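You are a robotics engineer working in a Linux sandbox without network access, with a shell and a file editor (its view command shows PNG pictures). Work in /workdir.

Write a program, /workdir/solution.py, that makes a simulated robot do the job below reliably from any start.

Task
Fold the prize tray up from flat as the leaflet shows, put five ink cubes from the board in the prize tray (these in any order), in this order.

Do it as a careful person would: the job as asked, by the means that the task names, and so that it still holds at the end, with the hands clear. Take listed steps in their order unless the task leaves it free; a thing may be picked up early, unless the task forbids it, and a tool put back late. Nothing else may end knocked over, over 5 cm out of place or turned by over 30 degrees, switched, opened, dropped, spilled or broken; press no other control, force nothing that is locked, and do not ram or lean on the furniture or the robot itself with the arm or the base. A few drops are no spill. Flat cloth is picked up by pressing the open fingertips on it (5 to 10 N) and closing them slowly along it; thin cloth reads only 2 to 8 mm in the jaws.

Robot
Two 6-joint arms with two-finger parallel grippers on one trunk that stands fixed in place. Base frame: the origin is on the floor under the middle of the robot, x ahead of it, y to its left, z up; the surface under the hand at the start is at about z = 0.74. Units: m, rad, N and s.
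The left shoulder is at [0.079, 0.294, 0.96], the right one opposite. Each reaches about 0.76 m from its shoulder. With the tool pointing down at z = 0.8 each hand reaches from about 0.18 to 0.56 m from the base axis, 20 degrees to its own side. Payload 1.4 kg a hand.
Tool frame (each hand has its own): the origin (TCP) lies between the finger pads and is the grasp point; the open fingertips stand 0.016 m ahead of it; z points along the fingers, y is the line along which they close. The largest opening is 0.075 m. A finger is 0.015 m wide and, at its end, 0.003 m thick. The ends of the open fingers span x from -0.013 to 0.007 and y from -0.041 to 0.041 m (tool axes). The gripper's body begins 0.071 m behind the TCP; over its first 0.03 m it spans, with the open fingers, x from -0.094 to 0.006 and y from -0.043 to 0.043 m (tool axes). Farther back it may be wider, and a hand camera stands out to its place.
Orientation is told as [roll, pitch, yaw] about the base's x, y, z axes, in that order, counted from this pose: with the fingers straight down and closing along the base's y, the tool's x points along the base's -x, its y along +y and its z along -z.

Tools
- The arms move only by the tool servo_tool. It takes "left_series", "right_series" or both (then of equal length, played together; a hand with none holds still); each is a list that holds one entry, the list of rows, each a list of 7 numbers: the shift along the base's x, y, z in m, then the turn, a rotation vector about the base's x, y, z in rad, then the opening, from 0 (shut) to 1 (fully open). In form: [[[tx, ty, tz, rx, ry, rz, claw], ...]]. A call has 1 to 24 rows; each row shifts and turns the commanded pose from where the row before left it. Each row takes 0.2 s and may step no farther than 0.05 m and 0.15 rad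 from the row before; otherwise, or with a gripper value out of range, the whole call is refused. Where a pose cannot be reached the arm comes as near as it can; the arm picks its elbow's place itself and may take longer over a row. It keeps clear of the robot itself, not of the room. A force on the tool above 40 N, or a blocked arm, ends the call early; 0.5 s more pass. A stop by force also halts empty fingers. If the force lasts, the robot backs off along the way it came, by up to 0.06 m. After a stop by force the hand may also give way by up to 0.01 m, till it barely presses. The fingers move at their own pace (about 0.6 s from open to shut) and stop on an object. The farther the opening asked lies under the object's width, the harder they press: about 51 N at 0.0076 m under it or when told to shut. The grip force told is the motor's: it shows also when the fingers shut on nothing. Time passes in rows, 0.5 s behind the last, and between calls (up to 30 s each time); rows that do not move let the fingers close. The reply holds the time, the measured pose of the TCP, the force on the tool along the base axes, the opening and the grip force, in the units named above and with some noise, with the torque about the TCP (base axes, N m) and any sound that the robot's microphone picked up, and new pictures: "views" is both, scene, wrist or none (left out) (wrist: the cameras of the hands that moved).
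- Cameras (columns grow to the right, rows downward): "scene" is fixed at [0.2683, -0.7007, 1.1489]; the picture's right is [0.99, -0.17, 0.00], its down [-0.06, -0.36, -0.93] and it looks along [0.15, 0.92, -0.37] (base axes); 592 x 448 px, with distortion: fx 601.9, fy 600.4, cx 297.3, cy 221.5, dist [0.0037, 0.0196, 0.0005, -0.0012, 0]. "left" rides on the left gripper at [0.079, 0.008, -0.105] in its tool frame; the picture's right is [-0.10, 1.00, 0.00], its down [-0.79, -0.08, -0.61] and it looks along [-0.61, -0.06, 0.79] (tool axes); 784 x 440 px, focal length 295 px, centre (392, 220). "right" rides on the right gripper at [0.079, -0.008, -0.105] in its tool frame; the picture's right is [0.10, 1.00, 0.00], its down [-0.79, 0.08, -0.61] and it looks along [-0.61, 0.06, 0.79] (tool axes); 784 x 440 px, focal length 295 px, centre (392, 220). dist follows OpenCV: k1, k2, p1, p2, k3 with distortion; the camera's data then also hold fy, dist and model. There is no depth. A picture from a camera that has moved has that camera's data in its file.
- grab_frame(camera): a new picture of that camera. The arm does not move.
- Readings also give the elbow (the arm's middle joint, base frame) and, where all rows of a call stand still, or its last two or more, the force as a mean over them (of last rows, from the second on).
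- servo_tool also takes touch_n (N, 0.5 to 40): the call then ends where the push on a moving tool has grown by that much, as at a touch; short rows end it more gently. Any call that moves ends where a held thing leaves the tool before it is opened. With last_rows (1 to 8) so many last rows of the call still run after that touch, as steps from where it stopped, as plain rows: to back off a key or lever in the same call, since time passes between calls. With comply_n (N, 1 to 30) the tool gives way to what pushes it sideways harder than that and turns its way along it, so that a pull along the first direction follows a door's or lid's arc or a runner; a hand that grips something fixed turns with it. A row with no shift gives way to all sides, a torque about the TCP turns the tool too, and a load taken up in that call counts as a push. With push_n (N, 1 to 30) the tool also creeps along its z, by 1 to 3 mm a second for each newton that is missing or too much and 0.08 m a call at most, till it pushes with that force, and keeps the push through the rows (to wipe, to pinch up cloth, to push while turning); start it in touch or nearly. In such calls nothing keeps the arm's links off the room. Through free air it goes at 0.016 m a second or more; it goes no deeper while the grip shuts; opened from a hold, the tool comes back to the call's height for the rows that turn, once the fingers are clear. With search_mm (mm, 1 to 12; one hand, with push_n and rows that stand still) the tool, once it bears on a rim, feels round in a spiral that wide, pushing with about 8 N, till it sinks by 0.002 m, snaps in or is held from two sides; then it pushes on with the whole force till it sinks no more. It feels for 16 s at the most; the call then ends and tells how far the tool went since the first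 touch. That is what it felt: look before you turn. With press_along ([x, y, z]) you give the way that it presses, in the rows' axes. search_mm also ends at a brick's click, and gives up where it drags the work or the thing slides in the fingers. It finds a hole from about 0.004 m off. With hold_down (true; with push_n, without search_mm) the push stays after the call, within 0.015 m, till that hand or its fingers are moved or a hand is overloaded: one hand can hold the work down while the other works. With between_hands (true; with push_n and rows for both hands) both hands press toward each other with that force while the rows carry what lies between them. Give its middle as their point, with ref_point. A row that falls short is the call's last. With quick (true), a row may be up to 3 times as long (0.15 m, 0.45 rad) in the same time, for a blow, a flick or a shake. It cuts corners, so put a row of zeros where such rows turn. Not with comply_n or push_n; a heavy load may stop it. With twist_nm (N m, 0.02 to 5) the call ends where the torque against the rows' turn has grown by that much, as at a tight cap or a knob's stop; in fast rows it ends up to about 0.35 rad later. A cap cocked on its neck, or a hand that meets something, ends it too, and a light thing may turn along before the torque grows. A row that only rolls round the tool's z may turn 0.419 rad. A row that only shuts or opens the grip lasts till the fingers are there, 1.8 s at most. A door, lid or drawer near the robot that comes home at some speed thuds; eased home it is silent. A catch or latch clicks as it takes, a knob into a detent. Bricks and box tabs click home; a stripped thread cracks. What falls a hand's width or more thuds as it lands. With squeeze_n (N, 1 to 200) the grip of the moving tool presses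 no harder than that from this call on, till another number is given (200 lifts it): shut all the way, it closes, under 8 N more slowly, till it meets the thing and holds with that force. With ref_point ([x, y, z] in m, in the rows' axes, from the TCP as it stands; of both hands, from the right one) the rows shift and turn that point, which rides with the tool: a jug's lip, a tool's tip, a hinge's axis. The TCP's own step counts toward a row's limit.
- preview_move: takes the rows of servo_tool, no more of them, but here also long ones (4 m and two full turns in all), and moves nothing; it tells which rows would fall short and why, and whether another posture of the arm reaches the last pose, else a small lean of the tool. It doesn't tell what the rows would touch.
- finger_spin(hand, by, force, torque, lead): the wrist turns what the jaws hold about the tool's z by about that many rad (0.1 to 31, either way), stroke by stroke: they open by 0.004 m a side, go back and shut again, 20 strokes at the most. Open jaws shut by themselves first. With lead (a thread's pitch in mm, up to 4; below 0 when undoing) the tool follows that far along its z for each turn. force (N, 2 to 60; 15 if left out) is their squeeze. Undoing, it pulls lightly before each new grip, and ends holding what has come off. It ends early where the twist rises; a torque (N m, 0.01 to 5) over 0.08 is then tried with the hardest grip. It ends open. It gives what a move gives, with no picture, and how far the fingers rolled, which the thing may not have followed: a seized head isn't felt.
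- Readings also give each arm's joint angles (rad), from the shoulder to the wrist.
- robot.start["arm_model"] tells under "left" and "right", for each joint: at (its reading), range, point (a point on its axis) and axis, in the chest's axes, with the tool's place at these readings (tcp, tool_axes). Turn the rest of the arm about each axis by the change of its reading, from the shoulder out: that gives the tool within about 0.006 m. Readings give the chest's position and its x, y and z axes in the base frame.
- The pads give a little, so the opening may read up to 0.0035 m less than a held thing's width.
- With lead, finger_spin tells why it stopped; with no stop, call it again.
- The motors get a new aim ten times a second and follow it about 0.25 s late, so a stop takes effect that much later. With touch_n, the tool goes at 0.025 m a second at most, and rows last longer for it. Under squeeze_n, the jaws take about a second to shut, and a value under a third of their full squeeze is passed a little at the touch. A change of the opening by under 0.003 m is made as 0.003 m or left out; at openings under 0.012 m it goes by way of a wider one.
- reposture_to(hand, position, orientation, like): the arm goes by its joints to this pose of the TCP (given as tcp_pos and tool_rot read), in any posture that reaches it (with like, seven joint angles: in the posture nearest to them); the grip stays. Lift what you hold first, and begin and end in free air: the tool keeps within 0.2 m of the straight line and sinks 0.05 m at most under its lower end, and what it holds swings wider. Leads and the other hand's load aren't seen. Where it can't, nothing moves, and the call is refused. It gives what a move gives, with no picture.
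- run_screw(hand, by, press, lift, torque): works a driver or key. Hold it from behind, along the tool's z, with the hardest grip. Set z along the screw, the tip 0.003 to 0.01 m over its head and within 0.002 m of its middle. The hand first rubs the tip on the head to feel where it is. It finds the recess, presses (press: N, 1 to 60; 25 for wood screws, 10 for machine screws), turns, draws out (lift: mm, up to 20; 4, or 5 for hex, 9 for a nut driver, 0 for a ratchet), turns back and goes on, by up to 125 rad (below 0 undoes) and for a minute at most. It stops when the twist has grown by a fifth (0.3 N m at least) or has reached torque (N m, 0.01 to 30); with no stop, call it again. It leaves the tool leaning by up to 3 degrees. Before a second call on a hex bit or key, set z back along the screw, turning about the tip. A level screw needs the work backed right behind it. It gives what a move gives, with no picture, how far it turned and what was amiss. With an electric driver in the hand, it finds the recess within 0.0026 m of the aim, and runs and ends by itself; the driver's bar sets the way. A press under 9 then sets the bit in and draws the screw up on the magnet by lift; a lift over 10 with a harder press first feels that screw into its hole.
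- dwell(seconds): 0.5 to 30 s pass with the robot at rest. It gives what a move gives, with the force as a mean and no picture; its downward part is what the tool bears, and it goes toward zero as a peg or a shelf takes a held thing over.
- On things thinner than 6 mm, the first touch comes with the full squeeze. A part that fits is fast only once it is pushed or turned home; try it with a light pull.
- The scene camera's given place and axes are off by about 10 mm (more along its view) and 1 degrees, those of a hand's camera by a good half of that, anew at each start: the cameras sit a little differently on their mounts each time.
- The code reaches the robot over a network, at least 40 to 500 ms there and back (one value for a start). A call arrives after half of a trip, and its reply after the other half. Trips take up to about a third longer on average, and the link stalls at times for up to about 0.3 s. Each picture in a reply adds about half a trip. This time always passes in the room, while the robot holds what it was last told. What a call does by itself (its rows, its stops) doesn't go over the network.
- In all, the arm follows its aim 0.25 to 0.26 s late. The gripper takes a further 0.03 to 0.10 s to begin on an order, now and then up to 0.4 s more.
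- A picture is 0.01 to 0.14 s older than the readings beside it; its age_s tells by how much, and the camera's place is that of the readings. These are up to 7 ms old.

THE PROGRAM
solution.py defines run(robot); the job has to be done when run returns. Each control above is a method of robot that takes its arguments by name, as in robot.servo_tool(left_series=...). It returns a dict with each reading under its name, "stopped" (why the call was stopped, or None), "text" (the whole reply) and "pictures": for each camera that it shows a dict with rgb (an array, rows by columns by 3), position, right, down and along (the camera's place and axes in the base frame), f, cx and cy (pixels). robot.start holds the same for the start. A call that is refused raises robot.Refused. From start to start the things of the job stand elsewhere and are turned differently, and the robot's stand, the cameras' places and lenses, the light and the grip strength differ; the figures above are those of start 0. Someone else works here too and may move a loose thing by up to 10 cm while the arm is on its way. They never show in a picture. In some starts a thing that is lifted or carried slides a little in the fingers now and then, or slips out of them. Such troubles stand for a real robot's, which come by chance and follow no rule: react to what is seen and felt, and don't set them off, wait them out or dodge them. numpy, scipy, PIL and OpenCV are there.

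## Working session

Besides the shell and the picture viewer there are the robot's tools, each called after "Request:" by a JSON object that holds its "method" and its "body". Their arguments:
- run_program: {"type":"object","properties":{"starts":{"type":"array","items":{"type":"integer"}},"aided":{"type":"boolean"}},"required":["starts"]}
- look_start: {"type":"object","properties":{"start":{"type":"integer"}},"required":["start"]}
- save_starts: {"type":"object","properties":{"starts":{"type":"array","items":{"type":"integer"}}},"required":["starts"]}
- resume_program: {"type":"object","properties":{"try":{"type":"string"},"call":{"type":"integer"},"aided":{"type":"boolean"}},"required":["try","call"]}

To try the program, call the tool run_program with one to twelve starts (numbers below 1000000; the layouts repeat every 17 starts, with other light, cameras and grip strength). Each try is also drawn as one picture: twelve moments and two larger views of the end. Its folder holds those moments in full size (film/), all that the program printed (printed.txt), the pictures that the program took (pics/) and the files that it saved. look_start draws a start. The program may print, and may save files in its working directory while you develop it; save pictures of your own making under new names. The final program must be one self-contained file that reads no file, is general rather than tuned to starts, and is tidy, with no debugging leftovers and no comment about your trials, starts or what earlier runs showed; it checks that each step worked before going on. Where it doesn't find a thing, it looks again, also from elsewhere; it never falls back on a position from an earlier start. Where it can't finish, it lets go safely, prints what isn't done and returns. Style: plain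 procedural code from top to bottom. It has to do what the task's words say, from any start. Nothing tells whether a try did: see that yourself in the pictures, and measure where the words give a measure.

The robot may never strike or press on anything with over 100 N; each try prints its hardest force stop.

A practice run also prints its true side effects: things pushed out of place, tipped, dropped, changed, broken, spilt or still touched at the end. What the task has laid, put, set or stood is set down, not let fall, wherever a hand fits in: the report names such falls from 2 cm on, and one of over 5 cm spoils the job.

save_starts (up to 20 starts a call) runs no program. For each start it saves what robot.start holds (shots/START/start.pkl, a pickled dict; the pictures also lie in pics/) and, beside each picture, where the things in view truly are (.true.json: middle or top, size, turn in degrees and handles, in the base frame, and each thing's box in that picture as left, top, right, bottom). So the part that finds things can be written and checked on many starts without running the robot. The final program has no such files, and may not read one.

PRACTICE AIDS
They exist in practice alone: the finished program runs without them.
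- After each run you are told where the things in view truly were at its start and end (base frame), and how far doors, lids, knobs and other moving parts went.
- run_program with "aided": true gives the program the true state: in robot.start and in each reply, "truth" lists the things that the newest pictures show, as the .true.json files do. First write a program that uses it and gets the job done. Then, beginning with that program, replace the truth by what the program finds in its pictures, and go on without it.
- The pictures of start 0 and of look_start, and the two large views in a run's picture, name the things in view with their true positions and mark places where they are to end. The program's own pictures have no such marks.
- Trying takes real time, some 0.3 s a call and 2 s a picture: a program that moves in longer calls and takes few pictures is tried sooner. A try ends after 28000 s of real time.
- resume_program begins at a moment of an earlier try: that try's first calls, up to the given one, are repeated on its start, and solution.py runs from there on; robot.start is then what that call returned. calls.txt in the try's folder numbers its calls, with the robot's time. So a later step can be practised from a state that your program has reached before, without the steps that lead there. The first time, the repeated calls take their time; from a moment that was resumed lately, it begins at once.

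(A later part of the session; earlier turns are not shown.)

```bash
cd /workdir && cat c_see.py
```

```text
# ---------------------------------------------------------------- pictures

def project(view, points):
    """Pixels of points that are given in the view's frame."""
    local = (points - view['eye']) @ view['axes']
    return local[..., :2] / np.maximum(local[..., 2:], 1e-3) * view['f'] + view['centre']


def sample(image, pixels):
    """The image's values at the pixels; zero outside it."""
    grid = pixels.astype(np.float32).reshape(-1, pixels.shape[-2], 2)
    return cv2.remap(image, grid, None, cv2.INTER_LINEAR).reshape(pixels.shape[:-1] + image.shape[2:])


def shifted(view, x):
    return dict(view, eye=view['eye'] + x[:3], axes=rotation(x[3:]) @ view['axes'])


def seen_from(view, c, T):
    """The view in the frame that has origin c and axes T in the view's present frame."""
    return dict(view, eye=T.T @ (view['eye'] - c), axes=T.T @ view['axes'])


def normals(view, points, directions):
    """Pixels of points on lines, and unit vectors across the lines' images."""
    pixels = project(view, points)
    along = project(view, points + directions * 1e-4) - pixels
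    return pixels, along[..., ::-1] * [1, -1] / (np.linalg.norm(along, axis=-1, keepdims=True) + 1e-12)


def find_edges(image, pixels, across, reach):
    """Where, within reach across each pixel, the image rises most steeply, and by how much."""
    steps = np.arange(-reach - 2, reach + 2.01, 0.5)
    profile = sample(image, pixels[:, None] + steps[None, :, None] * across[:, None])
    rise, steps = profile[:, 4:] - profile[:, :-4], steps[2:-2]
    k = np.argmax(rise[:, 1:-1] * (1 - 0.3 * (steps[1:-1] / (reach + 1)) ** 2), 1) + 1
    a, b, c = (rise[np.arange(len(k)), k + i] for i in (-1, 0, 1))
    offset = steps[k] + 0.5 * np.clip(0.5 * (a - c) / np.minimum(a - 2 * b + c, -1e-6), -1, 1)
    return pixels + offset[:, None] * across, b


def find_mount(hand, picture):
    """Place and axes of a hand's camera in the tool frame, from the outline of the fingers."""
    s = hand['sign']
    axes = np.array([[-0.0976 * s, 0.9952, 0], [-0.7871, -0.0772 * s, -0.612], [-0.609, -0.0597 * s, 0.7909]]).T
    view = dict(eye=np.array([0.079, 0.008 * s, -0.105]), axes=nearest_rotation(axes), f=picture['f'],
                centre=np.array([picture['cx'], picture['cy']]) - 0.5)
    points, directions = [], []
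    for s in (-1, 1):
        corners = (FINGER + Y * hand['width'] / 2) * [1, s, 1]
        for a, b, n in zip(corners[:-1], corners[1:], (12, 3, 2, 6, 12)):
            trim = 0.2 if n < 7 else 0.05
            points += [a + (b - a) * (trim + (1 - 2 * trim) * (i + 0.5) / n) for i in range(n)]
            directions += [(b - a) * s] * n
    points, directions = np.array(points), np.array(directions)
    image = np.log(cv2.GaussianBlur(picture['rgb'].max(2).astype(np.float32), (0, 0), 0.7) + 15)
    x = np.zeros(6)
    for reach in (28, 15, 8, 5, 3, 2, 2):
        pixels, across = normals(shifted(view, x), points, directions)
        edges, rise = find_edges(image, pixels, across, reach)
        x = solve(lambda x: 2 * ((project(shifted(view, x), points) - edges) * across).sum(1)[rise > 0.2],
                  x, np.zeros(6), np.array([0.0045] * 3 + [0.006] * 3), max(1, reach / 2))[0]
    return shifted(view, x)


def take_view(hand):
    """The picture in the hand's last reply, or else a new one, with the camera's pose in the hand's frame."""
    if hand['name'] not in hand['reply'].get('pictures', {}):
        hand['reply'] = hand['robot'].grab_frame(camera=hand['name'])
        log(hand, hand['reply'], '', TIP, None)  # DEV
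    rgb = cv2.GaussianBlur(hand['reply']['pictures'][hand['name']]['rgb'].astype(np.float32), (0, 0), 0.7)
    clear = np.zeros(rgb.shape[:2], np.float32)
    clear[3:-3, 3:-3] = 1
    body = np.array([[x, y, z] for x in (-0.096, 0.012) for y in (-0.068, 0.068) for z in (-0.066, -0.075)])
    finger = np.vstack([FINGER, [[-0.096, 0, -0.07], [-0.05, 0.012, -0.04], [-0.096, 0.02, -0.07], [0.008, 0, -0.06], [0.01, 0.024, -0.06]]])
    for part in [body] + [(finger + Y * hand['width'] / 2) * [1, s, 1] for s in (-1, 1)]:
        hull = cv2.convexHull(project(hand['mount'], part).round().astype(np.int32))
        cv2.fillConvexPoly(clear, hull, 0)
        cv2.polylines(clear, [hull], True, 0, 9)
    p, R = pose(hand, hand['mount']['eye'])
    red, green, blue = np.moveaxis(rgb, 2, 0)
    view = dict(hand['mount'], eye=p, axes=R @ hand['mount']['axes'], q=hand['q'].copy(), rgb=rgb, clear=clear,
                teal=(np.minimum(green, 1.1 * blue) - red) / (green + red + 20))
    keep(hand, view)  # DEV
    return view


def plane(xs, ys, z):
    """A level grid of points; rows go along x, columns along y."""
    return np.stack(np.broadcast_arrays(xs[:, None], ys[None, :], z), -1)


# ---------------------------------------------------------------- finding the blank, and learning the arms' errors from it

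def search_blank(view, reach, yaws):
    """Best fit of the flat blank near the origin of the view's frame: share of it that is seen, centre, axes."""
    cell, half = 0.004, 52
    steps = np.arange(-reach - half * cell, reach + half * cell, cell)
    pixels = project(view, plane(steps, steps, 0.0))
    evidence = (np.where(sample(view['teal'], pixels) > 0.16, 1, -1) * sample(view['clear'], pixels)).astype(np.float32)
    best = (-1, None, None)
    for yaw in yaws:
        shape = np.zeros((2 * half + 1,) * 2, np.uint8)
        corners = OUTLINE @ yawed(yaw)[:2, :2].T / cell + half
        cv2.fillPoly(shape, [(corners[:, ::-1] * 16).round().astype(np.int32)], 1, shift=4)
        kernel = 2 * shape.astype(np.float32) - cv2.dilate(shape, np.ones((9, 9), np.uint8))
        score = cv2.matchTemplate(evidence, kernel, cv2.TM_CCORR) / np.abs(kernel).sum()
        i, j = np.unravel_index(np.argmax(score), score.shape)
        if score[i, j] > best[0]:
            best = score[i, j], np.array([steps[i + half], steps[j + half], 0]), yawed(yaw)
    return best


def fit_blank(view):
    """The camera's pose over the flat blank, refined on its outline, with its covariance; None if too little fits."""
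    corners = np.c_[np.vstack([OUTLINE, OUTLINE[:1]]), np.full(len(OUTLINE) + 1, 0.0015)]
    points, directions = points_along(corners[::-1], 0.004, 0.001)
    x = np.zeros(6)
    for reach in (14, 8, 5, 3, 2, 2):
        pixels, across = normals(shifted(view, x), points, directions)
        edges, rise = find_edges(view['teal'], pixels, across, reach)
        inside, outside = (sample(view['teal'], edges + k * across) for k in (3, -3))
        good = (rise > 0.07) & (inside > 0.15) & (outside < 0.13) & (sample(view['clear'], edges) > 0.99)
        x, misfits, covariance = solve(lambda x: 2 * ((project(shifted(view, x), points) - edges) * across).sum(1)[good],
                                       x, np.zeros(6), np.array([0.03] * 3 + [0.1] * 3), max(1, reach / 2))
    if np.sum(np.abs(misfits) < 2) < 70:
        return None
    return dict(shifted(view, x), covariance=covariance + np.diag([0.0006] * 3 + [0.003] * 3) ** 2)


def learn_errors(hand, tray, views, tray_spread):
    """Fit the arm's errors and the blank's place to the camera poses that were seen. Gives the rms misfit."""
    weights = [np.linalg.inv(np.linalg.cholesky(view['covariance'])) for view in views]

    def frame(x):
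        return dict(c=tray['c'] + [x[-3], x[-2], 0], T=about(UP, x[-1]) @ tray['T'])

    def misfit(x):
        poses = [true_chain(hand, view['q'], x[:-3], frame(x))[:2] for view in views]
        return np.concatenate([weight @ np.r_[p + R @ hand['mount']['eye'] - view['eye'],
                                              rotation_vector(R @ hand['mount']['axes'] @ view['axes'].T)]
                               for (p, R), view, weight in zip(poses, views, weights)])

    x, misfits, _ = solve(misfit, np.r_[hand['errors'], 0, 0, 0], np.r_[ERROR_MEAN, 0, 0, 0],
                          np.r_[ERROR_SPREAD, np.array([1, 1, 5]) * tray_spread], 2.5)
    hand['errors'] = x[:-3]
    tray.update(frame(x))
    return np.sqrt(np.mean(misfits ** 2))


def find_blank(hand, tray):
    """Look for the flat blank, from where the hand is and then from elsewhere."""
    hand['frame'] = dict(TABLE, c=TABLE['c'] + 0.42 * X + 0.1 * Y)
    for spot in (None, (-0.02, 0.1), (0.03, 0.0), (-0.02, 0.25), (-0.06, -0.1), (-0.1, 0.1)):
        if spot:
            R = leaning(X, 10) @ DOWN
            travel(hand, within_reach(hand, np.r_[spot, 0.22], R), R, OPEN, views='wrist')
        share, c, T = search_blank(take_view(hand), 0.4, range(-90, 90, 4))
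        say('find', share, c, heading(T[:, 0]))  # DEV
        if share > 0.55:
            tray.update(c=hand['frame']['c'] + c, T=T)
            return True
    return False


def sight_blank(hand, tray, stands, tray_spread):
    """Look at the blank from several stands (x, y, height, yaw, pitch, roll). Gives the views, or none if they disagree."""
    views, misfit = [], np.inf
    hand['errors'] = ERROR_MEAN.copy()
    for x, y, height, yaw, pitch, roll in stands:
        hand['frame'] = TABLE
        R = yawed(yaw) @ leaning(X, pitch) @ leaning(Y, roll) @ DOWN
        p = within_reach(hand, np.r_[tray['c'][:2] + [x, y], height], R)
        if p is None or not travel(hand, p, R, 0.0, views='wrist'):
            continue
        hand['frame'] = tray
        view = take_view(hand)
        view = fit_blank(seen_from(view, *search_blank(view, 0.12, range(-21, 22, 3))[1:]))
        if view:
            views.append(view)
            misfit = learn_errors(hand, tray, views, tray_spread)
        say('sight', hand['name'], len(views), '%.2f' % misfit)  # DEV
    return views if len(views) >= 4 and misfit < 2 else []


def learn_print(tray, views):
    """Note the card's colour and the print on the tray's floor, by which the tray is followed from here on."""
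    pixels = [project(view, plane(np.arange(-58, 59) / 1000, np.arange(-86, 87) / 1000, CARD)) for view in views]
    clear = np.array([sample(view['clear'], at) for view, at in zip(views, pixels)]) > 0.99
    teal = np.array([sample(view['teal'], at) for view, at in zip(views, pixels)])
    tray['teal'] = np.median(teal[clear])
    tray['print'] = ((strokes(teal, 15) * clear).sum(0) / np.maximum(clear.sum(0), 1)).astype(np.float32)


def strokes(teal, size):
    """Thin pale lines on teal."""
    if teal.ndim > 2:
        return np.array([strokes(layer, size) for layer in teal])
    return cv2.morphologyEx(teal, cv2.MORPH_BLACKHAT, np.ones((size, size), np.uint8))


def learn_table(tray, views):
    """Map how far each place lies inside the free part of the table; below zero off it or under another thing."""
    grid = plane(np.arange(0.1, 0.8, 0.005), np.arange(-0.4, 0.7, 0.005), TABLE['c'][2])
    local = (grid - tray['c']) @ tray['T']
    beyond = np.array([[-cv2.pointPolygonTest(OUTLINE.astype(np.float32), (float(x), float(y)), True) for x, y, _ in row] for row in local])
    votes = np.zeros(beyond.shape)
    for view in views:
        pixels = project(view, local)
        seen = sample(view['clear'], pixels) > 0.99
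        shade = np.log(sample(view['rgb'], pixels) + 10)
        shade -= np.median(shade[seen & (beyond > 0.005) & (beyond < 0.025)], 0)
        alike = (np.ptp(shade, axis=2) < 0.085) & (shade[..., 1] > -0.7) & (shade[..., 1] < 0.35)
        votes += seen * np.where(alike, 1, -1) / np.linalg.norm(local - view['eye'], axis=2) ** 2
    free = cv2.morphologyEx(((votes > 0) | (beyond < 0.002)).astype(np.uint8), cv2.MORPH_CLOSE, np.ones((3, 3), np.uint8))
    labels = cv2.connectedComponents(cv2.morphologyEx(free, cv2.MORPH_OPEN, np.ones((9, 9), np.uint8)))[1]
    free = (labels == labels.flat[np.argmin(beyond)]).astype(np.uint8)
    tray['room'] = 0.005 * (cv2.distanceTransform(free, cv2.DIST_L2, 3) - cv2.distanceTransform(1 - free, cv2.DIST_L2, 3))


def room_at(tray, points):
    return sample(tray['room'], (points[..., 1::-1] - [-0.4, 0.1]) / 0.005)


def survey(left, right):
    """Find the flat blank and learn both arms' errors, the print and the free table from it."""
    tray = dict(wall={-1: 0, 1: 0}, ear={(side, end): 0 for side in (-1, 1) for end in (-1, 1)}, end={-1: (0, 0), 1: (0, 0)})
    park(right)
    for _ in range(3):
        if not find_blank(left, tray):
            continue
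        views = sight_blank(left, tray, [(0, 0, 0.17, 0, -5, 0), (-0.03, 0, 0.07, 0, 10, 20), (-0.03, 0.02, 0.07, -30, 0, -25),
                                         (0, 0.06, 0.07, -90, 0, 0), (-0.02, 0.11, 0.06, -90, 25, 20), (0.02, -0.03, 0.07, -80, -15, -25),
                                         (-0.02, -0.04, 0.07, 60, 0, 0), (-0.06, 0, 0.15, -20, -10, 0)], 0.1)
        park(left)
        if not views:
            continue
        learn_print(tray, views)
        learn_table(tray, views)
        views = sight_blank(right, tray, [(-0.04, -0.12, 0.12, 45, 10, 0), (-0.03, -0.09, 0.07, 90, 25, 0), (-0.06, -0.1, 0.07, 10, 10, 30),
                                          (-0.02, -0.11, 0.07, 70, 10, -20), (-0.04, -0.04, 0.07, 60, 30, 0), (-0.05, -0.2, 0.1, 0, 0, 0),
                                          (0, -0.22, 0.09, 90, 25, 15)], 1e-5)
        park(right)
        if views:
            left['frame'] = right['frame'] = tray
            return tray
    return None


# ---------------------------------------------------------------- following the tray and its flaps

def match_print(view, tray, cell, reach, yaws):
    """Best fit of the floor's print near the origin of the view's frame: likeness (0 to 1), shift, turn."""
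    half, slack = int(0.105 / cell), int(reach / cell)
    steps = np.arange(-half - slack, half + slack + 1) * cell
    pixels = project(view, plane(steps, steps, CARD))
    clear = (sample(view['clear'], pixels) > 0.99).astype(np.float32)
    teal = sample(cv2.GaussianBlur(view['teal'], (0, 0), 500 * cell), pixels)
    seen = strokes(np.where(clear > 0, teal, 0).astype(np.float32), int(0.015 / cell) | 1) * clear
    known = cv2.GaussianBlur(tray['print'], (0, 0), 400 * cell)
    grid = plane(steps[slack:-slack], steps[slack:-slack], 0.0)
    scores = []
    for yaw in yaws:
        at = (grid @ yawed(yaw))[..., 1::-1] * 1000 + [86, 58]
        inside = sample(np.ones_like(known), at)
        pattern = sample(known, at) - inside * known.mean()
        power = np.maximum(cv2.matchTemplate(seen ** 2, inside, cv2.TM_CCORR), 0.3 * np.sum(pattern ** 2))
        scores.append(cv2.matchTemplate(seen, pattern, cv2.TM_CCORR) / np.sqrt(power * np.sum(pattern ** 2)))
    scores = np.pad(scores, 1, mode='reflect')
    peak = np.array(np.unravel_index(np.argmax(scores[1:-1, 1:-1, 1:-1]), np.array(scores.shape) - 2)) + 1
    top = scores[tuple(peak)]
    low, high = (np.array([scores[tuple(peak + s * step)] for step in np.eye(3, dtype=int)]) for s in (-1, 1))
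    k, i, j = peak - 1 + 0.5 * (low - high) / np.minimum(low - 2 * top + high, -1e-9)
    return top, np.array([i - slack, j - slack, 0]) * cell, yawed(np.interp(k, np.arange(len(yaws)), yaws))


def track(hand, tray, yaws=range(-40, 41, 4)):
    """Set the tray's place by the hand's picture. Gives the view in the tray's new frame, or None if it isn't found."""
    view = take_view(hand)
    _, shift, turn = match_print(view, tray, 0.003, 0.15, yaws)
    likeness, more, further = match_print(seen_from(view, shift, turn), tray, 0.001, 0.005, np.arange(-4, 4.1, 1))
    shift, turn = shift + turn @ more, turn @ further
    DEV['track'] = '%.2f %s %.1f' % (likeness, (shift[:2] * 1000).round(), heading(turn[:, 0]))  # DEV
    if likeness < 0.35:
        say('lost', DEV['n'], DEV['track'])  # DEV
        return None
    tray.update(c=tray['c'] + tray['T'] @ shift, T=tray['T'] @ turn)
    return dict(seen_from(view, shift, turn), moved=np.linalg.norm(shift) + 0.1 * np.linalg.norm(rotation_vector(turn)))


def wall_point(side, wall, up, along, ear=0.0):
    """A point of a long wall or its ear that lies so far from the wall's hinge and along it when flat."""
    beyond = np.maximum(0, np.abs(along) - EAR_HINGE)
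    inward = beyond * sin(ear)
    return np.stack(np.broadcast_arrays(side * (WALL_HINGE + up * cos(wall) - inward * sin(wall)),
                                        along - np.sign(along) * beyond * (1 - cos(ear)),
                                        CARD / 2 + up * sin(wall) + inward * cos(wall)), -1)


def end_point(end, outer, curl, across, length):
    """A point of an end flap that lies so far from its hinge when flat; curl is the bend from outer to inner wall."""
    angles = outer, outer + np.maximum(0, 0.72 * (curl - 50)), outer + curl
    parts = np.minimum(length, OUTER), np.clip(length - OUTER, 0, TOP), np.maximum(0, length - OUTER - TOP)
    return np.stack(np.broadcast_arrays(across, end * (END_HINGE + sum(part * cos(a) for part, a in zip(parts, angles))),
                                        CARD / 2 + sum(part * sin(a) for part, a in zip(parts, angles))), -1)


def evidence(views, tray, shape, edges, faces):
    """For each guess of a flap's shape: how many of its edge points show an edge, less its face points that aren't teal."""
    points, directions = (np.vstack(parts) for parts in zip(*(points_along(np.array(edge) / 1000, 0.005) for edge in edges)))
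    on_edge, ahead, on_face = (shape(*flat.T) for flat in (points, points + 0.001 * directions, np.array(faces) / 1000))
    total = 0
    for view in views:
        teal = np.clip(view['teal'] / tray['teal'], 0.2, 0.9)
        pixels, across = normals(view, on_edge, ahead - on_edge)
        step = np.abs(sample(teal, pixels + 1.5 * across) - sample(teal, pixels - 1.5 * across))
        total = total + np.sum((np.minimum(step / 0.35, 1) - 0.25) * sample(view['clear'], pixels), -1)
        pixels = project(view, on_face)
        total = total - np.sum((sample(teal, pixels) < 0.45) * sample(view['clear'], pixels), -1)
    return total


def measure_flaps(views, tray, ends):
    """Set the angles of the long walls, and of the ears and end flaps at the given ends."""
    for side in (-1, 1):
        angles = np.arange(-2, 112.0)
        score = evidence(views, tray, lambda up, along: wall_point(side, angles[:, None], up, along),
                         [[(44, -92), (44, 92)]], [(36, along) for along in range(-85, 86, 10)])
        for end in (-1, 1):
            score = score + evidence(views, tray, lambda up, along: wall_point(side, angles[:, None], up, end * along, tray['ear'][side, end]),
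                                     [[(42.4, 96), (40, 128), (26.7, 153.3), (5, 153.3)]], [(30, 110), (28, 130), (15, 145)]) * (tray['ear'][side, end] < 8)
        tray['wall'][side] = wall = angles[np.argmax(score)]
        for end in ends if wall > 60 else ():
            angles = np.arange(-6, 150.0)
            score = evidence(views, tray, lambda up, along: wall_point(side, wall, up, end * along, angles[:, None]),
                             [[(42.4, 96), (40, 128), (26.7, 153.3), (5, 153.3)]], [(30, 110), (28, 130), (15, 145)])
            tray['ear'][side, end] = angles[np.argmax(score)]
    for end in ends:
        outer, curl = (grid.reshape(-1, 1) for grid in np.meshgrid(np.arange(-2, 100.0, 2), np.arange(-4, 196.0, 2)))
        score = evidence(views, tray, lambda across, length: end_point(end, outer, curl, across, length),
                         [[(-64, 2), (-64, 44)], [(64, 2), (64, 44)], [(-61, 49), (-58, 91.7), (58, 91.7), (61, 49)]],
                         [(across, length) for across in (-50, -25, 0, 25, 50) for length in (20, 38, 56, 70, 85)])
        tray['end'][end] = outer[np.argmax(score), 0], curl[np.argmax(score), 0]


def find_again(hand, tray):
    """Look for the tray from higher up and from several sides."""
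    hand['frame'] = TABLE
    for offset in (0 * X, 0.1 * Y, -0.1 * Y, 0.08 * X, -0.08 * X):
        hand['frame'] = TABLE
        travel(hand, within_reach(hand, np.r_[tray['c'][:2], 0.2] + offset, DOWN), DOWN, OPEN, views='wrist', squeeze_n=200)
        hand['frame'] = tray
        if track(hand, tray, range(-180, 180, 4)):
            return
    raise ValueError('the tray is not to be seen')


def look(hand, tray, focus, out, ends=()):
    """Look down on a part of the tray from two stands, and measure the tray's place and its flaps."""
    views = []
    for _ in range(6):
        R = upright_for(hand, focus + 0.1 * UP, out)
        k = 1 - 2 * len(views)
        stand = within_reach(hand, focus + k * (0.045 * out + 0.02 * R[:, 0]) + 0.12 * UP, R)
        if stand is None:
            out = np.cross(UP, out)
            continue
        travel(hand, stand, R, OPEN, views='wrist', squeeze_n=200)
        DEV['focus'] = focus, out, ends, len(views)  # DEV
        view = track(hand, tray)
        DEV['focus'] = None  # DEV
        if not view:
            find_again(hand, tray)
        views = views + [view] if view and view['moved'] < 0.03 else []
        if len(views) == 2:
            measure_flaps(views, tray, ends)
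            compare(tray, ends)  # DEV
            return
    raise ValueError('the tray does not come into clear view')


def still_there(hand, tray):
    """Refine the tray's place from the picture that the hand took on arriving above it. False if it was moved."""
    view = track(hand, tray)
    return not view or view['moved'] < 0.012
```

```bash
cd /workdir && cat dev.py x2.py x3.py mk.sh res.sh last.sh t_lib.py mont.py show.py
```

```text
import pickle, os, time
DEV = dict(n=0, truth=[], known={}, tray=None, t0=time.time(), pics=0)
def say(*a):
    open('out.txt', 'a').write(' '.join(str(np.round(x, 3)) if isinstance(x, (np.ndarray, float, np.floating)) else str(x) for x in a) + '\n')
def tr():
    T = {t['name']: t for t in DEV['truth']}
    s = ''
    if 'prize tray' in T: s += '%d,%d,%d ' % (*[round(1000 * v) for v in T['prize tray']['centre'][:2]], T['prize tray']['yaw']) + ('t%s ' % T['prize tray']['tilt'] if T['prize tray']['tilt'] else '')
    for k, t in sorted(DEV['known'].items()):
        if 'now' in t and abs(t['now']) > 2.5: s += ''.join(w[0] for w in k.split()[2:]) + (':%.0f ' if k in T else ':(%.0f) ') % t['now']
    return s
def log(hand, reply, tag, at, qgoal):
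    DEV['n'] += 1
    if 'truth' in reply: DEV['truth'] = reply['truth']; DEV['known'].update({t['name']: t for t in reply['truth']})
    if qgoal is None: return
    p, R = pose(hand, at); g, Rg = true_chain(hand, qgoal)[:2]; g = g + Rg @ at
    f = lambda v: ','.join('%.0f' % x for x in v)
    extra = [l for l in reply['text'].split('\n') if 'out of reach' in l or 'heard' in l]
    if tag or extra or reply['stopped']:
        say(DEV['n'], tag, hand['name'][0], 'at', f(p * 1000), 'e', f((p - g) * 1000), 'F', f(hand['frame']['T'].T @ reply[hand['name'] + '_wrist_force']), 'w%.1f' % (hand['width'] * 1000), ('STOP ' + reply['stopped'][:70]) if reply['stopped'] else '', *[e[:200] for e in extra], '|', tr())
def plain(t): return {k: v for k, v in t.items() if k not in ('robot', 'reply', 'frame')} if isinstance(t, dict) else t
def keep(hand, view):
    os.makedirs('k', exist_ok=True)
    cv2.imwrite('k/%04d.jpg' % DEV['n'], hand['reply']['pictures'][hand['name']]['rgb'][..., ::-1], [cv2.IMWRITE_JPEG_QUALITY, 97, cv2.IMWRITE_JPEG_SAMPLING_FACTOR, cv2.IMWRITE_JPEG_SAMPLING_FACTOR_444])
    pickle.dump(dict(hand=plain(hand), frame={k: v for k, v in hand['frame'].items() if k not in ('print', 'room')}, truth=hand['reply'].get('truth'), known=DEV['known'], focus=DEV.get('focus')), open('k/%04d.pkl' % DEV['n'], 'wb'))
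def save_state(name, *things):
    pickle.dump((DEV['n'], DEV['known'], [plain(t) for t in things]), open(name + '.pkl', 'wb')); say('STATE', name, 'call', DEV['n'], 'real %d' % (time.time() - DEV['t0']), 'cpu %d' % time.process_time())
def resume(robot, path, n=None):
    DEV['n'], DEV['known'], (L, R, tray) = pickle.load(open(path, 'rb'))
    DEV['n'] = n or DEV['n']
    DEV['truth'] = robot.start.get('truth', []); DEV['known'].update({t['name']: t for t in DEV['truth']})
    for h in (L, R):
        h.update(robot=robot, frame=tray); take_readings(h, robot.start); h['reply'] = dict(robot.start, pictures={})
        if n: forget_command(h)
    return L, R, tray
def crash():
    import traceback
    say('CRASH', traceback.format_exc()[-900:])
cv2.setNumThreads(1)
AIDED = True
def compare(tray, ends):
    K = DEV['known']
    if 'prize tray' not in K: return say(DEV['n'], '==', seen_text(tray))
    f = 1 if yawed(K['prize tray']['yaw'] - 90)[:, 1] @ tray['T'][:, 1] > 0 else -1
    a = lambda n: K.get('prize tray ' + n, {}).get('now', 0.0)
    S, N = {-f: 'back', f: 'front'}, {-f: 'left', f: 'right'}
    true = dict(wall={s: a(S[s] + ' wall') for s in S}, ear={(s, e): a('%s %s ear' % (N[e], S[s])) for s in S for e in N},
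                end={e: (a(N[e] + ' outer wall'), a(N[e] + ' wall top') + a(N[e] + ' inner wall')) for e in N})
    bad = [abs(true['wall'][s] - tray['wall'][s]) for s in S] + [abs(true['ear'][s, e] - tray['ear'][s, e]) for s in S for e in ends] + [abs(x - y) for e in ends for x, y in zip(true['end'][e], tray['end'][e])]
    say(DEV['n'], '==', tr(), *(['SEEN', seen_text(tray)] if max(bad) > 7 else []))
    if AIDED: tray.update(true)
def seen_text(tray):
    return 'w %d %d' % (tray['wall'][-1], tray['wall'][1]) + ''.join(' [%+d: e %d %d o %d c %d]' % (e, tray['ear'][-1, e], tray['ear'][1, e], *tray['end'][e]) for e in (-1, 1))
DRAG = 5
def run(robot):
    try:
        DEV['once'] = True
        L, R = make_hand(robot, 'left'), make_hand(robot, 'right')
        tray = survey(L, R)
        save_state('cal', L, R, tray)
        fold_tray(L, R, tray)
    except Exception: crash()
def true_of(tray, side, end=0):
    K = DEV['known']
    f = 1 if yawed(K['prize tray']['yaw'] - 90)[:, 1] @ tray['T'][:, 1] > 0 else -1
    S, N = {-f: 'back', f: 'front'}, {-f: 'left', f: 'right'}
    a = lambda n: K.get('prize tray ' + n, {}).get('now', 0.0)
    return a(N[end] + ' wall top') + a(N[end] + ' inner wall') if end else a(S[side] + ' wall')
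def twisted(pinch, pitch, yaw):
    return dict(pinch, out=yawed(yaw) @ pinch['out'], upright=yawed(yaw) @ about(pinch['out'], np.radians(pitch)) @ pinch['upright'])
SEAT = [(-2, 14, 20), (-5, 4, 23), (-0.5, 4, 20), (-0.5, 11, 20)]
V = [('A', -12, 4, 20, [(-2, 13, 20)]), ('B', -12, 4, 20, SEAT), ('D', -24, 6, 20, [(-2, 13, 20)])]
def run(robot):
    try:
        L, R = make_hand(robot, 'left'), make_hand(robot, 'right')
        tray = survey(L, R)
        save_state('cal', L, R, tray)
        n = int(tray['c'][0] * 1e4)
        for side, end in ((-1, 0), (1, 0), (0, left_end(tray)), (0, -left_end(tray))):
          for _ in range(5):
            n += 1
            name, pt, yw, press, seq = V[n % 3]
            length = INNER + TOP / 2 if end else WALL
            pinch = plan_pinch(L, end * (END_HINGE + OUTER + TOP / 2) * Y, end * Y, 0.023, 25, 0.008) if end else plan_pinch(L, side * WALL_HINGE * X, side * X, 0.024, 25)
            if pinch['top'] < 16 or true_of(tray, side, end) > 3 or (end and (tray['c'] + tray['T'] @ pinch['spot'])[0] < 0.3): break
            k = np.sign(pinch['upright'][:, 0] @ np.cross(UP, pinch['out']))
            P = twisted(pinch, k * pt, k * yw)
            if margin(L, *pinch_pose(P, 15, 0.06), TCP) < 0.05: P = twisted(pinch, -k * pt, -k * yw); name += 'sl'
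            s = 'rest %.1f side %d end %d %s:' % (true_of(tray, side, end), side, end, name)
            try:
              if not land(L, tray, P, -2, press): leave(L, P); continue
              w = (pinch['hinge'] - P['spot']) @ pinch['out'] + length
              for i, (roll, sq, pr) in enumerate(seq):
                L['opening'] = w - 0.014
                if not glide(L, [(*pinch_pose(P, roll, w), None, -pr * UP), ()], TCP, squeeze_n=sq): s += ' STOP'; break
                if i == 0: note_spot(L, P)
                w = L['width']
              else:
                s += ' w%.1f/g%.0f/a%.1f | roll' % (w * 1000, L['reply']['left_grip_force'], true_of(tray, side, end))
                for roll in (6, 9.5, 13, 17, 22):
                    if not glide(L, [pinch_pose(P, roll, w)], TCP, turn=0.14): break
                    a = true_of(tray, side, end); s += ' %.1f/w%.0f' % (a, L['width'] * 1000)
                    if L['width'] < w - 0.009: break
            except ValueError: s += ' unreachable'
            say(s)
            leave(L, P)
    except Exception: crash()
#!/bin/bash
cd /workdir; cat a_base.py b_arm.py c_see.py $(ls d_*.py e_*.py 2>/dev/null) dev.py "$@" > solution.py; python3 -m py_compile solution.py
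#!/bin/bash
# res.sh pattern [width] : grep the newest batch
cd /workdir; b=$(ls runs | sort | tail -1 | cut -d_ -f1); for d in $(ls -d runs/${b}_* | sort -t t -k3 -n); do echo "## $d"; grep -E "$1" $d/out.txt | cut -c1-${2:-170} | tail -${3:-200}; done
#!/bin/bash
cd /workdir; d=$(ls -d runs/* | sort -t/ -k2 -n | tail -1); echo $d; cut -c1-${2:-230} $d/out.txt | tail -${1:-60}; tail -1 $d/calls.txt
import pickle,glob,types,sys,os
for f in ['a_base.py','b_arm.py','c_see.py']+sorted(glob.glob('d_*.py')+glob.glob('e_*.py'))+['dev.py']: exec(compile(open(f).read(),f,'exec'))
def keep(*a): pass
def say(*a): print(*a)
def hands(s):
    r=types.SimpleNamespace(start=pickle.load(open(f'shots/{s}/start.pkl','rb')))
    return make_hand(r,'left'),make_hand(r,'right')
def load_view(d,n,frame=None):
    k=pickle.load(open(f'{d}/k/{n:04d}.pkl','rb')); h=k['hand']; h['frame']=frame or k['frame']
    h['reply']=dict(pictures={h['name']:dict(rgb=np.ascontiguousarray(cv2.imread(f'{d}/k/{n:04d}.jpg')[...,::-1]))})
    return take_view(h),k
def tile(ims,cols,name='v/a.png',size=1600):
    while len(ims)%cols: ims.append(ims[0]*0)
    im=np.vstack([np.hstack(ims[i:i+cols]) for i in range(0,len(ims),cols)])
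    s=min(1,size/im.shape[1],size/im.shape[0]); cv2.imwrite(name,cv2.resize(im,None,fx=s,fy=s,interpolation=cv2.INTER_AREA))
import pickle,glob,sys,cv2,numpy as np
# mont.py cols run:n run:n ...  -> v/a.png from pics.pkl
cols=int(sys.argv[1]); ims=[]; cache={}
for a in sys.argv[2:]:
    r,n=a.split(':')
    if r not in cache: cache[r]=pickle.load(open(glob.glob('runs/%s*'%r)[0]+'/pics.pkl','rb'))
    k=[k for k in cache[r] if k['n']==int(n)][0]
    im=np.ascontiguousarray(k['pic']['rgb'][...,::-1]); im=(255*(im/255.)**0.8).astype(np.uint8)
    cv2.putText(im,a,(5,20),0,0.7,(0,0,255),2); ims.append(im)
while len(ims)%cols: ims.append(ims[0]*0)
im=np.vstack([np.hstack(ims[i:i+cols]) for i in range(0,len(ims),cols)])
cv2.imwrite('v/a.png',im)
import sys,glob,cv2,numpy as np
# show.py run cam[,cam] [first last] -> v/a.png
run=glob.glob('/workdir/runs/'+sys.argv[1]+'*')[0]; cams=sys.argv[2].split(',')
sel=[int(a) for a in sys.argv[3].split(',')] if len(sys.argv)>3 and sys.argv[3]!='all' else None
cols=int(sys.argv[4]) if len(sys.argv)>4 else 3
ims=[]
for f in sorted(glob.glob(run+'/pics/*.png')):
    n,c=f.split('/')[-1][:-4].split('_')[:2]
    if c in cams and (sel is None or int(n) in sel):
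        im=cv2.imread(f); im=(255*(im/255.)**0.8).astype(np.uint8)
        if im.shape[1]!=784: im=cv2.copyMakeBorder(im[:440],0,max(0,440-im.shape[0]),0,784-im.shape[1],0)
        cv2.putText(im,n+c,(5,20),0,0.7,(0,0,255),2); ims.append(im)
while len(ims)%cols: ims.append(ims[0]*0)
im=np.vstack([np.hstack(ims[i:i+cols]) for i in range(0,len(ims),cols)])
s=min(1,1600/im.shape[1],1600/im.shape[0])
cv2.imwrite('/workdir/v/a.png',cv2.resize(im,None,fx=s,fy=s,interpolation=cv2.INTER_AREA))
```

```bash
cd /workdir && grep -h " B" runs/054_*/out.txt | grep rest | cut -c1-150; echo; grep -h "^rest" runs/053_*/out.txt | cut -c1-170 | head -70
```

```text
rest 0.1 side -1 end 0 B: w42.6/g15/a6.2 | roll 12.6/w43 14.3/w42 0.1/w29
rest 0.2 side 1 end 0 B: w42.9/g11/a6.1 | roll 0.1/w40 0.1/w30
rest 0.0 side 0 end 1 B: w57.2/g10/a7.8 | roll 16.8/w57 21.6/w56 26.1/w54 30.6/w49 34.8/w44
rest 0.1 side 0 end -1 B: w46.3/g9/a5.1 | roll 12.0/w46 15.8/w46 19.8/w46 23.8/w46 27.9/w41
rest 0.9 side -1 end 0 B: STOP
rest 0.2 side 1 end 0 B: w28.3/g0/a1.0 | roll 1.0/w28 1.0/w28 1.0/w28 1.0/w28 1.0/w28
rest -0.0 side 0 end 1 B: w61.6/g12/a7.2 | roll 16.4/w61 22.2/w61 27.2/w60 33.2/w59 41.2/w58
rest 0.9 side 0 end -1 B: w47.9/g7/a5.9 | roll 13.5/w45 17.1/w45 21.1/w45 25.5/w45 30.6/w43
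rest 0.0 side -1 end 0 B: w46.8/g11/a5.9 | roll 13.1/w46 0.1/w34
rest 0.0 side -1 end 0 B: w46.8/g12/a6.4 | roll 13.6/w46 0.1/w34
rest 0.0 side 1 end 0 B: w25.5/g0/a0.5 | roll 0.5/w26 0.5/w26 0.5/w25 0.5/w25 0.5/w25
rest 0.0 side 0 end 1 B: w68.9/g11/a4.4 | roll 14.6/w69 20.7/w68 26.8/w67 33.8/w66 42.2/w64
rest 0.0 side -1 end 0 B: w47.2/g11/a4.1 | roll 11.0/w47 15.5/w47 19.4/w46 23.9/w46 29.6/w46
rest 0.2 side 1 end 0 B: w48.2/g12/a4.7 | roll 0.1/w35
rest 0.0 side 1 end 0 B: w47.5/g8/a6.0 | roll 13.3/w48 17.0/w47 20.5/w45 24.5/w45 30.2/w45
rest 0.8 side 0 end 1 B: w45.9/g11/a6.8 | roll 14.1/w46 18.1/w46 22.2/w45 26.3/w43 31.1/w43
rest 0.0 side 0 end -1 B: unreachable
rest 0.0 side 0 end -1 B: unreachable
rest 0.0 side -1 end 0 B: w46.5/g6/a5.5 | roll 0.1/w34
rest 0.2 side -1 end 0 B: w44.6/g12/a5.2 | roll 11.8/w44 15.6/w44 19.2/w44 2.7/w31
rest 0.2 side 1 end 0 B: w42.5/g15/a5.2 | roll 0.1/w32
rest 0.3 side 1 end 0 B: w22.9/g0/a0.5 | roll 0.5/w23 0.5/w23 0.5/w23 0.5/w23 0.5/w22
rest 0.0 side 0 end -1 B: w41.8/g13/a6.2 | roll 13.0/w42 16.8/w42 20.3/w42 24.5/w41 29.9/w41
rest 0.0 side -1 end 0 B: w43.3/g12/a5.5 | roll 0.1/w34
rest 0.0 side 1 end 0 B: w24.1/g0/a0.1 | roll 0.1/w24 0.1/w24 0.1/w24 0.1/w24 0.1/w24
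rest 0.0 side 0 end 1 B: w45.6/g9/a5.7 | roll 12.6/w45 16.6/w45 20.0/w43 23.7/w43 29.6/w43
rest 0.0 side 0 end -1 B: STOP
rest 0.0 side 0 end -1 B: w28.8/g0/a0.2 | roll 0.2/w28 0.1/w28 0.1/w28 0.1/w28 0.1/w28

rest 0.0 side -1 seat1: w65.0/g12/a0.7 w49.8/g0/a0.0 w46.0/g20/a5.0 w46.0/g11/a5.6 | roll 0.1/w33
rest -0.0 side 1 seat1: w60.8/g3/a0.9 w46.7/g0/a-0.0 w35.3/g0/a0.8 w22.4/g0/a0.7 | roll 0.6/w22
rest 0.2 side -1 seat2: STOP
rest 0.1 side 1 seat2: w66.1/g14/a0.1 w55.1/g0/a0.1 w46.4/g11/a5.6 w46.4/g11/a6.5 | roll 0.1/w33
rest 0.3 side -1 cornerSt: w66.5/g7/a0.4 w53.6/g0/a0.3 w49.8/g20/a4.6 w49.8/g10/a5.0 | roll 11.7/w50 14.8/w49
rest 0.1 side 1 cornerSt: w67.3/g14/a0.5 w52.8/g0/a0.5 w47.1/g12/a6.2 w47.1/g11/a6.6 | roll 13.0/w47 15.6/w47
rest 0.0 side -1 cornerSl: w67.6/g14/a0.1 w53.2/g0/a0.2 w49.0/g18/a5.2 w49.0/g11/a5.7 | roll 12.5/w49 0.1/w36
rest 0.4 side 1 cornerSl: w68.4/g11/a0.5 w54.3/g0/a0.5 w49.0/g12/a6.3 w49.0/g12/a6.5 | roll 12.6/w49 15.4/w49
rest 0.2 side -1 quick: w67.6/g14/a0.6 | roll 0.9/w54
rest 1.2 side 1 quick: w65.7/g8/a2.1 | roll 18.5/w65
rest 0.8 side -1 cornerSl0: w66.9/g8/a0.5 | roll 9.6/w66 13.4/w66 16.4/w66
rest 1.4 side -1 cornerSt0: w66.9/g8/a1.4 | roll 10.5/w66 14.2/w66
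rest 0.3 side -1 ear: w67.6/g11/a0.6 | roll 13.6/w67 20.6/w67 4.9/w57 4.9/w57
rest 0.2 side 1 ear: w67.3/g12/a0.2 | roll 12.4/w67 19.2/w66 26.7/w58 32.0/w56
rest 0.0 side -1 seat1: w62.6/g2/a0.0 w46.8/g0/a0.2 w42.2/g8/a1.7 w27.3/g0/a0.2 | roll 0.2/w27
rest -0.0 side 1 seat1: w63.2/g4/a0.6 w49.9/g0/a1.1 w43.7/g8/a3.3 w43.7/g8/a4.0 | roll 9.6/w43 12.4/w43 14.1/w41
rest 0.2 side -1 seat2: w66.3/g11/a0.0 w52.7/g0/a0.3 w50.2/g3/a3.0 w47.7/g10/a3.9 | roll 10.2/w48 12.9/w48 15.0/w47
rest 0.2 side 1 seat2: w67.6/g15/a0.2 w56.1/g9/a0.9 w54.9/g3/a4.2 w52.4/g9/a4.8 | roll 11.8/w52
rest 0.2 side -1 cornerSt: w66.3/g11/a0.3 w52.1/g0/a0.4 w45.6/g12/a4.1 w45.6/g12/a4.6 | roll 10.1/w46 13.1/w45 15.1/w45
rest 0.6 side 1 cornerSt: w66.0/g8/a0.5 w52.7/g0/a0.5 w50.2/g4/a3.0 w48.0/g11/a4.6 | roll 10.0/w48 13.3/w48 15.4/w48
rest 0.8 side -1 cornerSl: w64.8/g8/a0.6 w54.2/g0/a0.6 w49.0/g3/a1.8 w46.5/g9/a3.0 | roll 9.3/w46 12.4/w46 14.6/w46
rest 1.1 side 1 cornerSl: w66.0/g11/a1.2 w51.2/g1/a2.1 w48.0/g5/a4.7 w45.9/g12/a5.3 | roll 11.7/w46 14.7/w46
rest 1.2 side -1 quick: w65.7/g12/a1.2 | roll 16.4/w64
rest 1.4 side 1 quick: w68.2/g9/a1.3 | roll 15.8/w67
rest 1.8 side -1 cornerSl0: w64.8/g8/a1.7 | roll 7.8/w62 11.3/w62 14.1/w62
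rest 1.9 side 1 cornerSl0: w65.4/g8/a2.0 | roll 8.6/w62 12.2/w62 14.4/w62
rest 2.3 side -1 cornerSt0: w67.0/g11/a2.2 | roll 7.1/w64 10.8/w64 14.6/w62
rest 2.1 side 1 cornerSt0: w65.7/g10/a1.9 | roll 9.3/w65 14.2/w64
rest 0.1 side -1 ear: w69.8/g11/a0.6 | roll 14.8/w69 17.4/w58 5.2/w57 5.2/w57
rest 0.2 side 1 ear: w68.5/g16/a0.4 | roll 13.6/w67 3.8/w54 3.8/w54 3.8/w54
```

```bash
cd /workdir && grep -v "^sight\|^find" runs/048_start14/out.txt | cut -c1-200 | head -50; ls runs | tail -30 | tr '\n' ' '; df -h . | tail -1; du -sh runs
```

```text
STATE cal call 18 real 38 cpu 3
-- drag {-1: np.float64(8.1), 1: -1.1} (array([0.435, 0.09 , 0.74 ]), np.float64(0.012516258639274185))
21 drag on l at -38,15,4 e -1,2,2 F 1,2,7 w50.2  | 510,75,-82 
22 dragged l at -100,36,4 e 12,-5,3 F 6,-2,5 w50.2  | 469,82,-81 
23 drag off l at -134,58,44 e -34,22,-20 F -2,3,-1 w50.2  | 465,83,-81 
27 == 465,83,-81 
-- drag {-1: np.float64(20.1), 1: -1.1} (array([0.435, 0.09 , 0.74 ]), np.float64(0.005147253504901566))
30 drag on l at -39,11,4 e -1,-1,2 F 3,-2,8 w49.8  | 465,83,-81 
31 dragged l at -60,17,5 e 11,-5,3 F 5,-3,5 w49.8  | 449,86,-81 
32 drag off l at -91,39,44 e -32,22,-20 F -0,2,-3 w49.8  | 447,87,-81 
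34 == 447,87,-81 
CRASH ^^^^^^^^^^^^^
  File "solution.py", line 820, in lift_flap
    if not land(hand, tray, pinch, -2, 20):
           ~~~~^^^^^^^^^^^^^^^^^^^^^^^^^^^
  File "solution.py", line 800, in land
    done = (travel(hand, p + 0.06 * UP, R, width, TCP, views='wrist', squeeze_n=200) and still_there(hand, tray)
            ~~~~~~^^^^^^^^^^^^^^^^^^^^^^^^^^^^^^^^^^^^^^^^^^^^^^^^^^^^^^^^^^^^^^^^^^
  File "solution.py", line 272, in travel
    return glide(hand, way[int(here[2] > height):] + [(p, R), ()], at, step=0.04, turn=0.14, mode='free', **options)
  File "solution.py", line 236, in glide
    rows, states = plan_rows(hand, way, at, step, turn, mode)
                   ~~~~~~~~~^^^^^^^^^^^^^^^^^^^^^^^^^^^^^^^^^
  File "solution.py", line 218, in plan_rows
    raise ValueError('the %s hand cannot reach a place that it needs' % hand['name'])
ValueError: the left hand cannot reach a place that it needs

046_start2 046_start6 047_start1 047_start11 047_start14 047_start15 047_start6 047_start7 048_start0 048_start11 048_start14 048_start16 048_start7 049_start0 049_start11 050_start0 050_start11 050_start16 051_start0 051_start16 052_start0 052_start16 053_start0 053_start16 054_start1 054_start13 054_start2 054_start5 054_start8 054_start9 /dev/vda        252G  3.4G   78G   5% /
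1.9G	runs
```

```bash
cd /workdir && grep -E "folded|STOP" runs/048_start{0,11,16}/out.txt | cut -c10-230 | head -50
```

```text
start0/out.txt:40 closed 67.1 l at -77,0,19 e -3,-2,2 F 1,-0,0 w71.1 STOP stopped in row 2 (left hand): the force on the tool passed its limit a | 359,196,-110 
start0/out.txt:66 closed 67.2 l at -76,-1,19 e -2,-3,2 F 1,-0,1 w69.2 STOP stopped in row 2 (left hand): the force on the tool passed its limit a | 354,199,-110 
start0/out.txt:91 closed 66.3 l at -75,-1,19 e -0,-1,2 F -1,0,1 w69.2 STOP stopped in row 2 (left hand): the force on the tool passed its limit a | 350,202,-110 
start0/out.txt:108 closed 68.0 l at -74,-1,19 e -1,-1,2 F 0,0,1 w69.2 STOP stopped in row 2 (left hand): the force on the tool passed its limit a | 347,203,-110 fw:4 
start0/out.txt:134 closed 64.2 l at -66,-2,19 e -2,-1,2 F 0,0,-0 w65.7 STOP stopped in row 2 (left hand): the force on the tool passed its limit a | 358,201,-110 fw:41 
start0/out.txt:150 folded 142 in33 l at -32,1,22 e -2,0,-2 F 1,1,15 w21.7  | 358,202,-110 fw:125 
start0/out.txt:158 folded 158 in44 l at -53,0,19 e -35,-2,-4 F 2,1,0 w68.8 STOP stopped in row 2 (left hand): the force on the tool passed its limit a | 358,202,-110 fw:66 
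start0/out.txt:166 folded 158 in46 l at -52,1,19 e -35,-2,-4 F -0,-1,-0 w68.8 STOP stopped in row 2 (left hand): the force on the tool passed its limit a | 359,201,-110 fw:66 
start0/out.txt:173 folded 158 in42 l at -27,1,21 e -6,0,-2 F -0,1,14 w20.1  | 359,201,-110 fw:139 
start0/out.txt:181 folded 158 in47 l at -23,2,22 e -6,-0,-1 F 6,1,13 w23.2  | 359,202,-110 fw:141 lfe:-6 rfe:-6 
start0/out.txt:243  l at 58,-1,31 e -5,-1,-57 F 0,-0,1 w42.9 STOP stopped in row 1 (left hand): the force on the tool passed its limit a | 366,171,-90 bw:28 fw:78 
start0/out.txt:268 folded 142 in41 l at 24,1,22 e -0,-0,-3 F -3,0,23 w27.0  | 368,175,-90 bw:131 fw:77 
start0/out.txt:276 folded 158 in47 l at 20,2,21 e 3,0,-2 F -3,2,22 w22.4  | 368,173,-90 bw:145 fw:77 lbe:-14 rbe:-14 
start0/out.txt:335 folded 142 in43 l at -21,2,24 e 1,-0,-1 F -1,-1,16 w29.3  | 374,174,-90 bw:78 fw:134 lbe:54 
start0/out.txt:364 folded 142 in42 l at -22,3,23 e 1,0,-2 F 0,-2,17 w28.1  | 374,174,-90 bw:76 fw:134 lbe:54 
start0/out.txt:406  l at -47,132,48 e -4,-6,29 F 0,-0,2 w14.1 STOP stopped in row 6 (left hand): the force on the tool passed its limit a | 378,163,-85 t1 bw:76 fw:91 lbe:54 lfe:38 
start11/out.txt:49 closed 66.6 l at -75,-2,19 e -1,-2,2 F 1,1,0 w66.4 STOP stopped in row 2 (left hand): the force on the tool passed its limit a | 384,316,60 
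start11/out.txt:153 closed 65.0 l at -70,-2,19 e -1,-2,3 F 0,1,1 w63.8 STOP stopped in row 2 (left hand): the force on the tool passed its limit a | 368,328,62 bw:32 
start11/out.txt:162 rolled 36 l at -67,-2,19 e -21,-1,-10 F 0,0,-0 w56.8 STOP stopped in row 1 (left hand): the force on the tool passed its limit a | 367,328,62 bw:45 
start11/out.txt:169 closed 64.5 l at -69,-3,20 e -0,-2,3 F 0,0,1 w63.3 STOP stopped in row 2 (left hand): the force on the tool passed its limit a | 367,328,62 bw:33 
start11/out.txt:185 folded 142 in40 l at -27,-3,23 e -2,-1,-2 F -2,1,15 w27.4  | 366,329,63 bw:126 
start11/out.txt:193 folded 158 in44 l at -24,-1,21 e -6,-2,-2 F -1,1,14 w21.6  | 365,329,63 bw:140 lbe:-4 rbe:-4 
start11/out.txt:201 folded 158 in43 l at -27,-2,20 e -7,-2,-3 F -1,1,14 w19.3  | 364,329,63 bw:141 lbe:-5 rbe:-5 
start11/out.txt:259 folded 142 in40 l at 24,-0,22 e -1,-1,-3 F -4,2,21 w26.9  | 370,298,90 bw:78 fw:130 
start11/out.txt:276 folded 158 in51 l at 18,0,22 e 2,1,-1 F -3,1,16 w26.6  | 382,301,90 bw:78 fw:143 lfe:-10 rfe:-10 
start11/out.txt:284 folded 158 in48 l at 19,-2,22 e 3,-0,-2 F -3,1,15 w24.4  | 381,300,90 bw:78 fw:143 lfe:-9 rfe:-9 
start11/out.txt:315 folded 142 in43 l at -44,1,27 e -21,2,2 F 5,-2,1 w58.2 STOP stopped in row 6 (left hand): the force on the tool passed its limit a | 379,301,90 bw:82 fw:80 
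start11/out.txt:344 folded 142 in43 l at -22,-0,22 e 1,-0,-3 F -0,1,16 w28.3  | 380,302,89 bw:135 fw:79 
start16/out.txt:103 folded 142 in37 l at -60,1,21 e -33,-0,-3 F -0,-1,3 w66.0 STOP stopped in row 2 (left hand): the force on the tool passed its limit a | 415,157,-29 fw:48 
start16/out.txt:111 folded 142 in36 l at -60,2,21 e -33,-1,-3 F -0,1,2 w65.7 STOP stopped in row 3 (left hand): the force on the tool passed its limit a | 415,156,-29 fw:48 
start16/out.txt:119 folded 142 in37 l at -26,3,22 e 2,0,-2 F -4,-2,19 w24.2  | 415,158,-29 fw:134 
start16/out.txt:127 folded 158 in46 l at -33,3,33 e -16,-0,10 F 0,-2,2 w48.7 STOP stopped in row 11 (left hand): the force on the tool passed its limit  | 415,160,-29 fw:106 
start16/out.txt:135 folded 158 in45 l at -42,0,32 e -24,-0,9 F 0,-0,3 w59.2 STOP stopped in row 8 (left hand): the force on the tool passed its limit a | 415,161,-29 fw:88 
start16/out.txt:143 folded 158 in45 l at -20,1,22 e -2,0,-1 F -1,-4,19 w22.6  | 415,162,-29 fw:145 lfe:-12 rfe:-12 
start16/out.txt:159 closed 71.1 l at 76,-1,21 e 4,-1,4 F 4,-1,2 w64.2 STOP stopped in row 2 (left hand): the force on the tool passed its limit a | 393,142,-89 fw:79 
start16/out.txt:212 folded 142 in41 l at 25,-0,23 e 1,-1,-2 F -5,1,29 w28.8  | 384,135,-90 bw:127 fw:78 
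start16/out.txt:220 folded 158 in50 l at 19,-2,23 e 3,-1,-1 F -5,1,23 w26.0  | 385,134,-90 bw:142 fw:78 lbe:-10 rbe:-10 
start16/out.txt:262  l at -49,135,50 e -6,-4,31 F 1,0,5 w13.9 STOP stopped in row 4 (left hand): the force on the tool passed its limit a | 398,135,-84 t1 bw:78 fw:91 lbe:50 lfe:36 
start16/out.txt:299 folded 142 in42 l at -21,2,24 e 3,1,-1 F -1,-2,18 w28.5  | 394,146,-90 bw:63 fw:136 lbe:49 
start16/out.txt:307 folded 142 in51 l at 33,1,33 e 12,0,7 F -1,2,0 w52.1 STOP stopped in row 10 (left hand): the force on the tool passed its limit  | 386,146,-89 bw:91 fw:78 lbe:49 lfe:14 
start16/out.txt:340 folded 142 in45 l at -31,1,31 e -9,2,6 F 1,-1,1 w30.4 STOP stopped in row 14 (left hand): the force on the tool passed its limit  | 416,143,-91 bw:65 fw:93 lbe:50 
```

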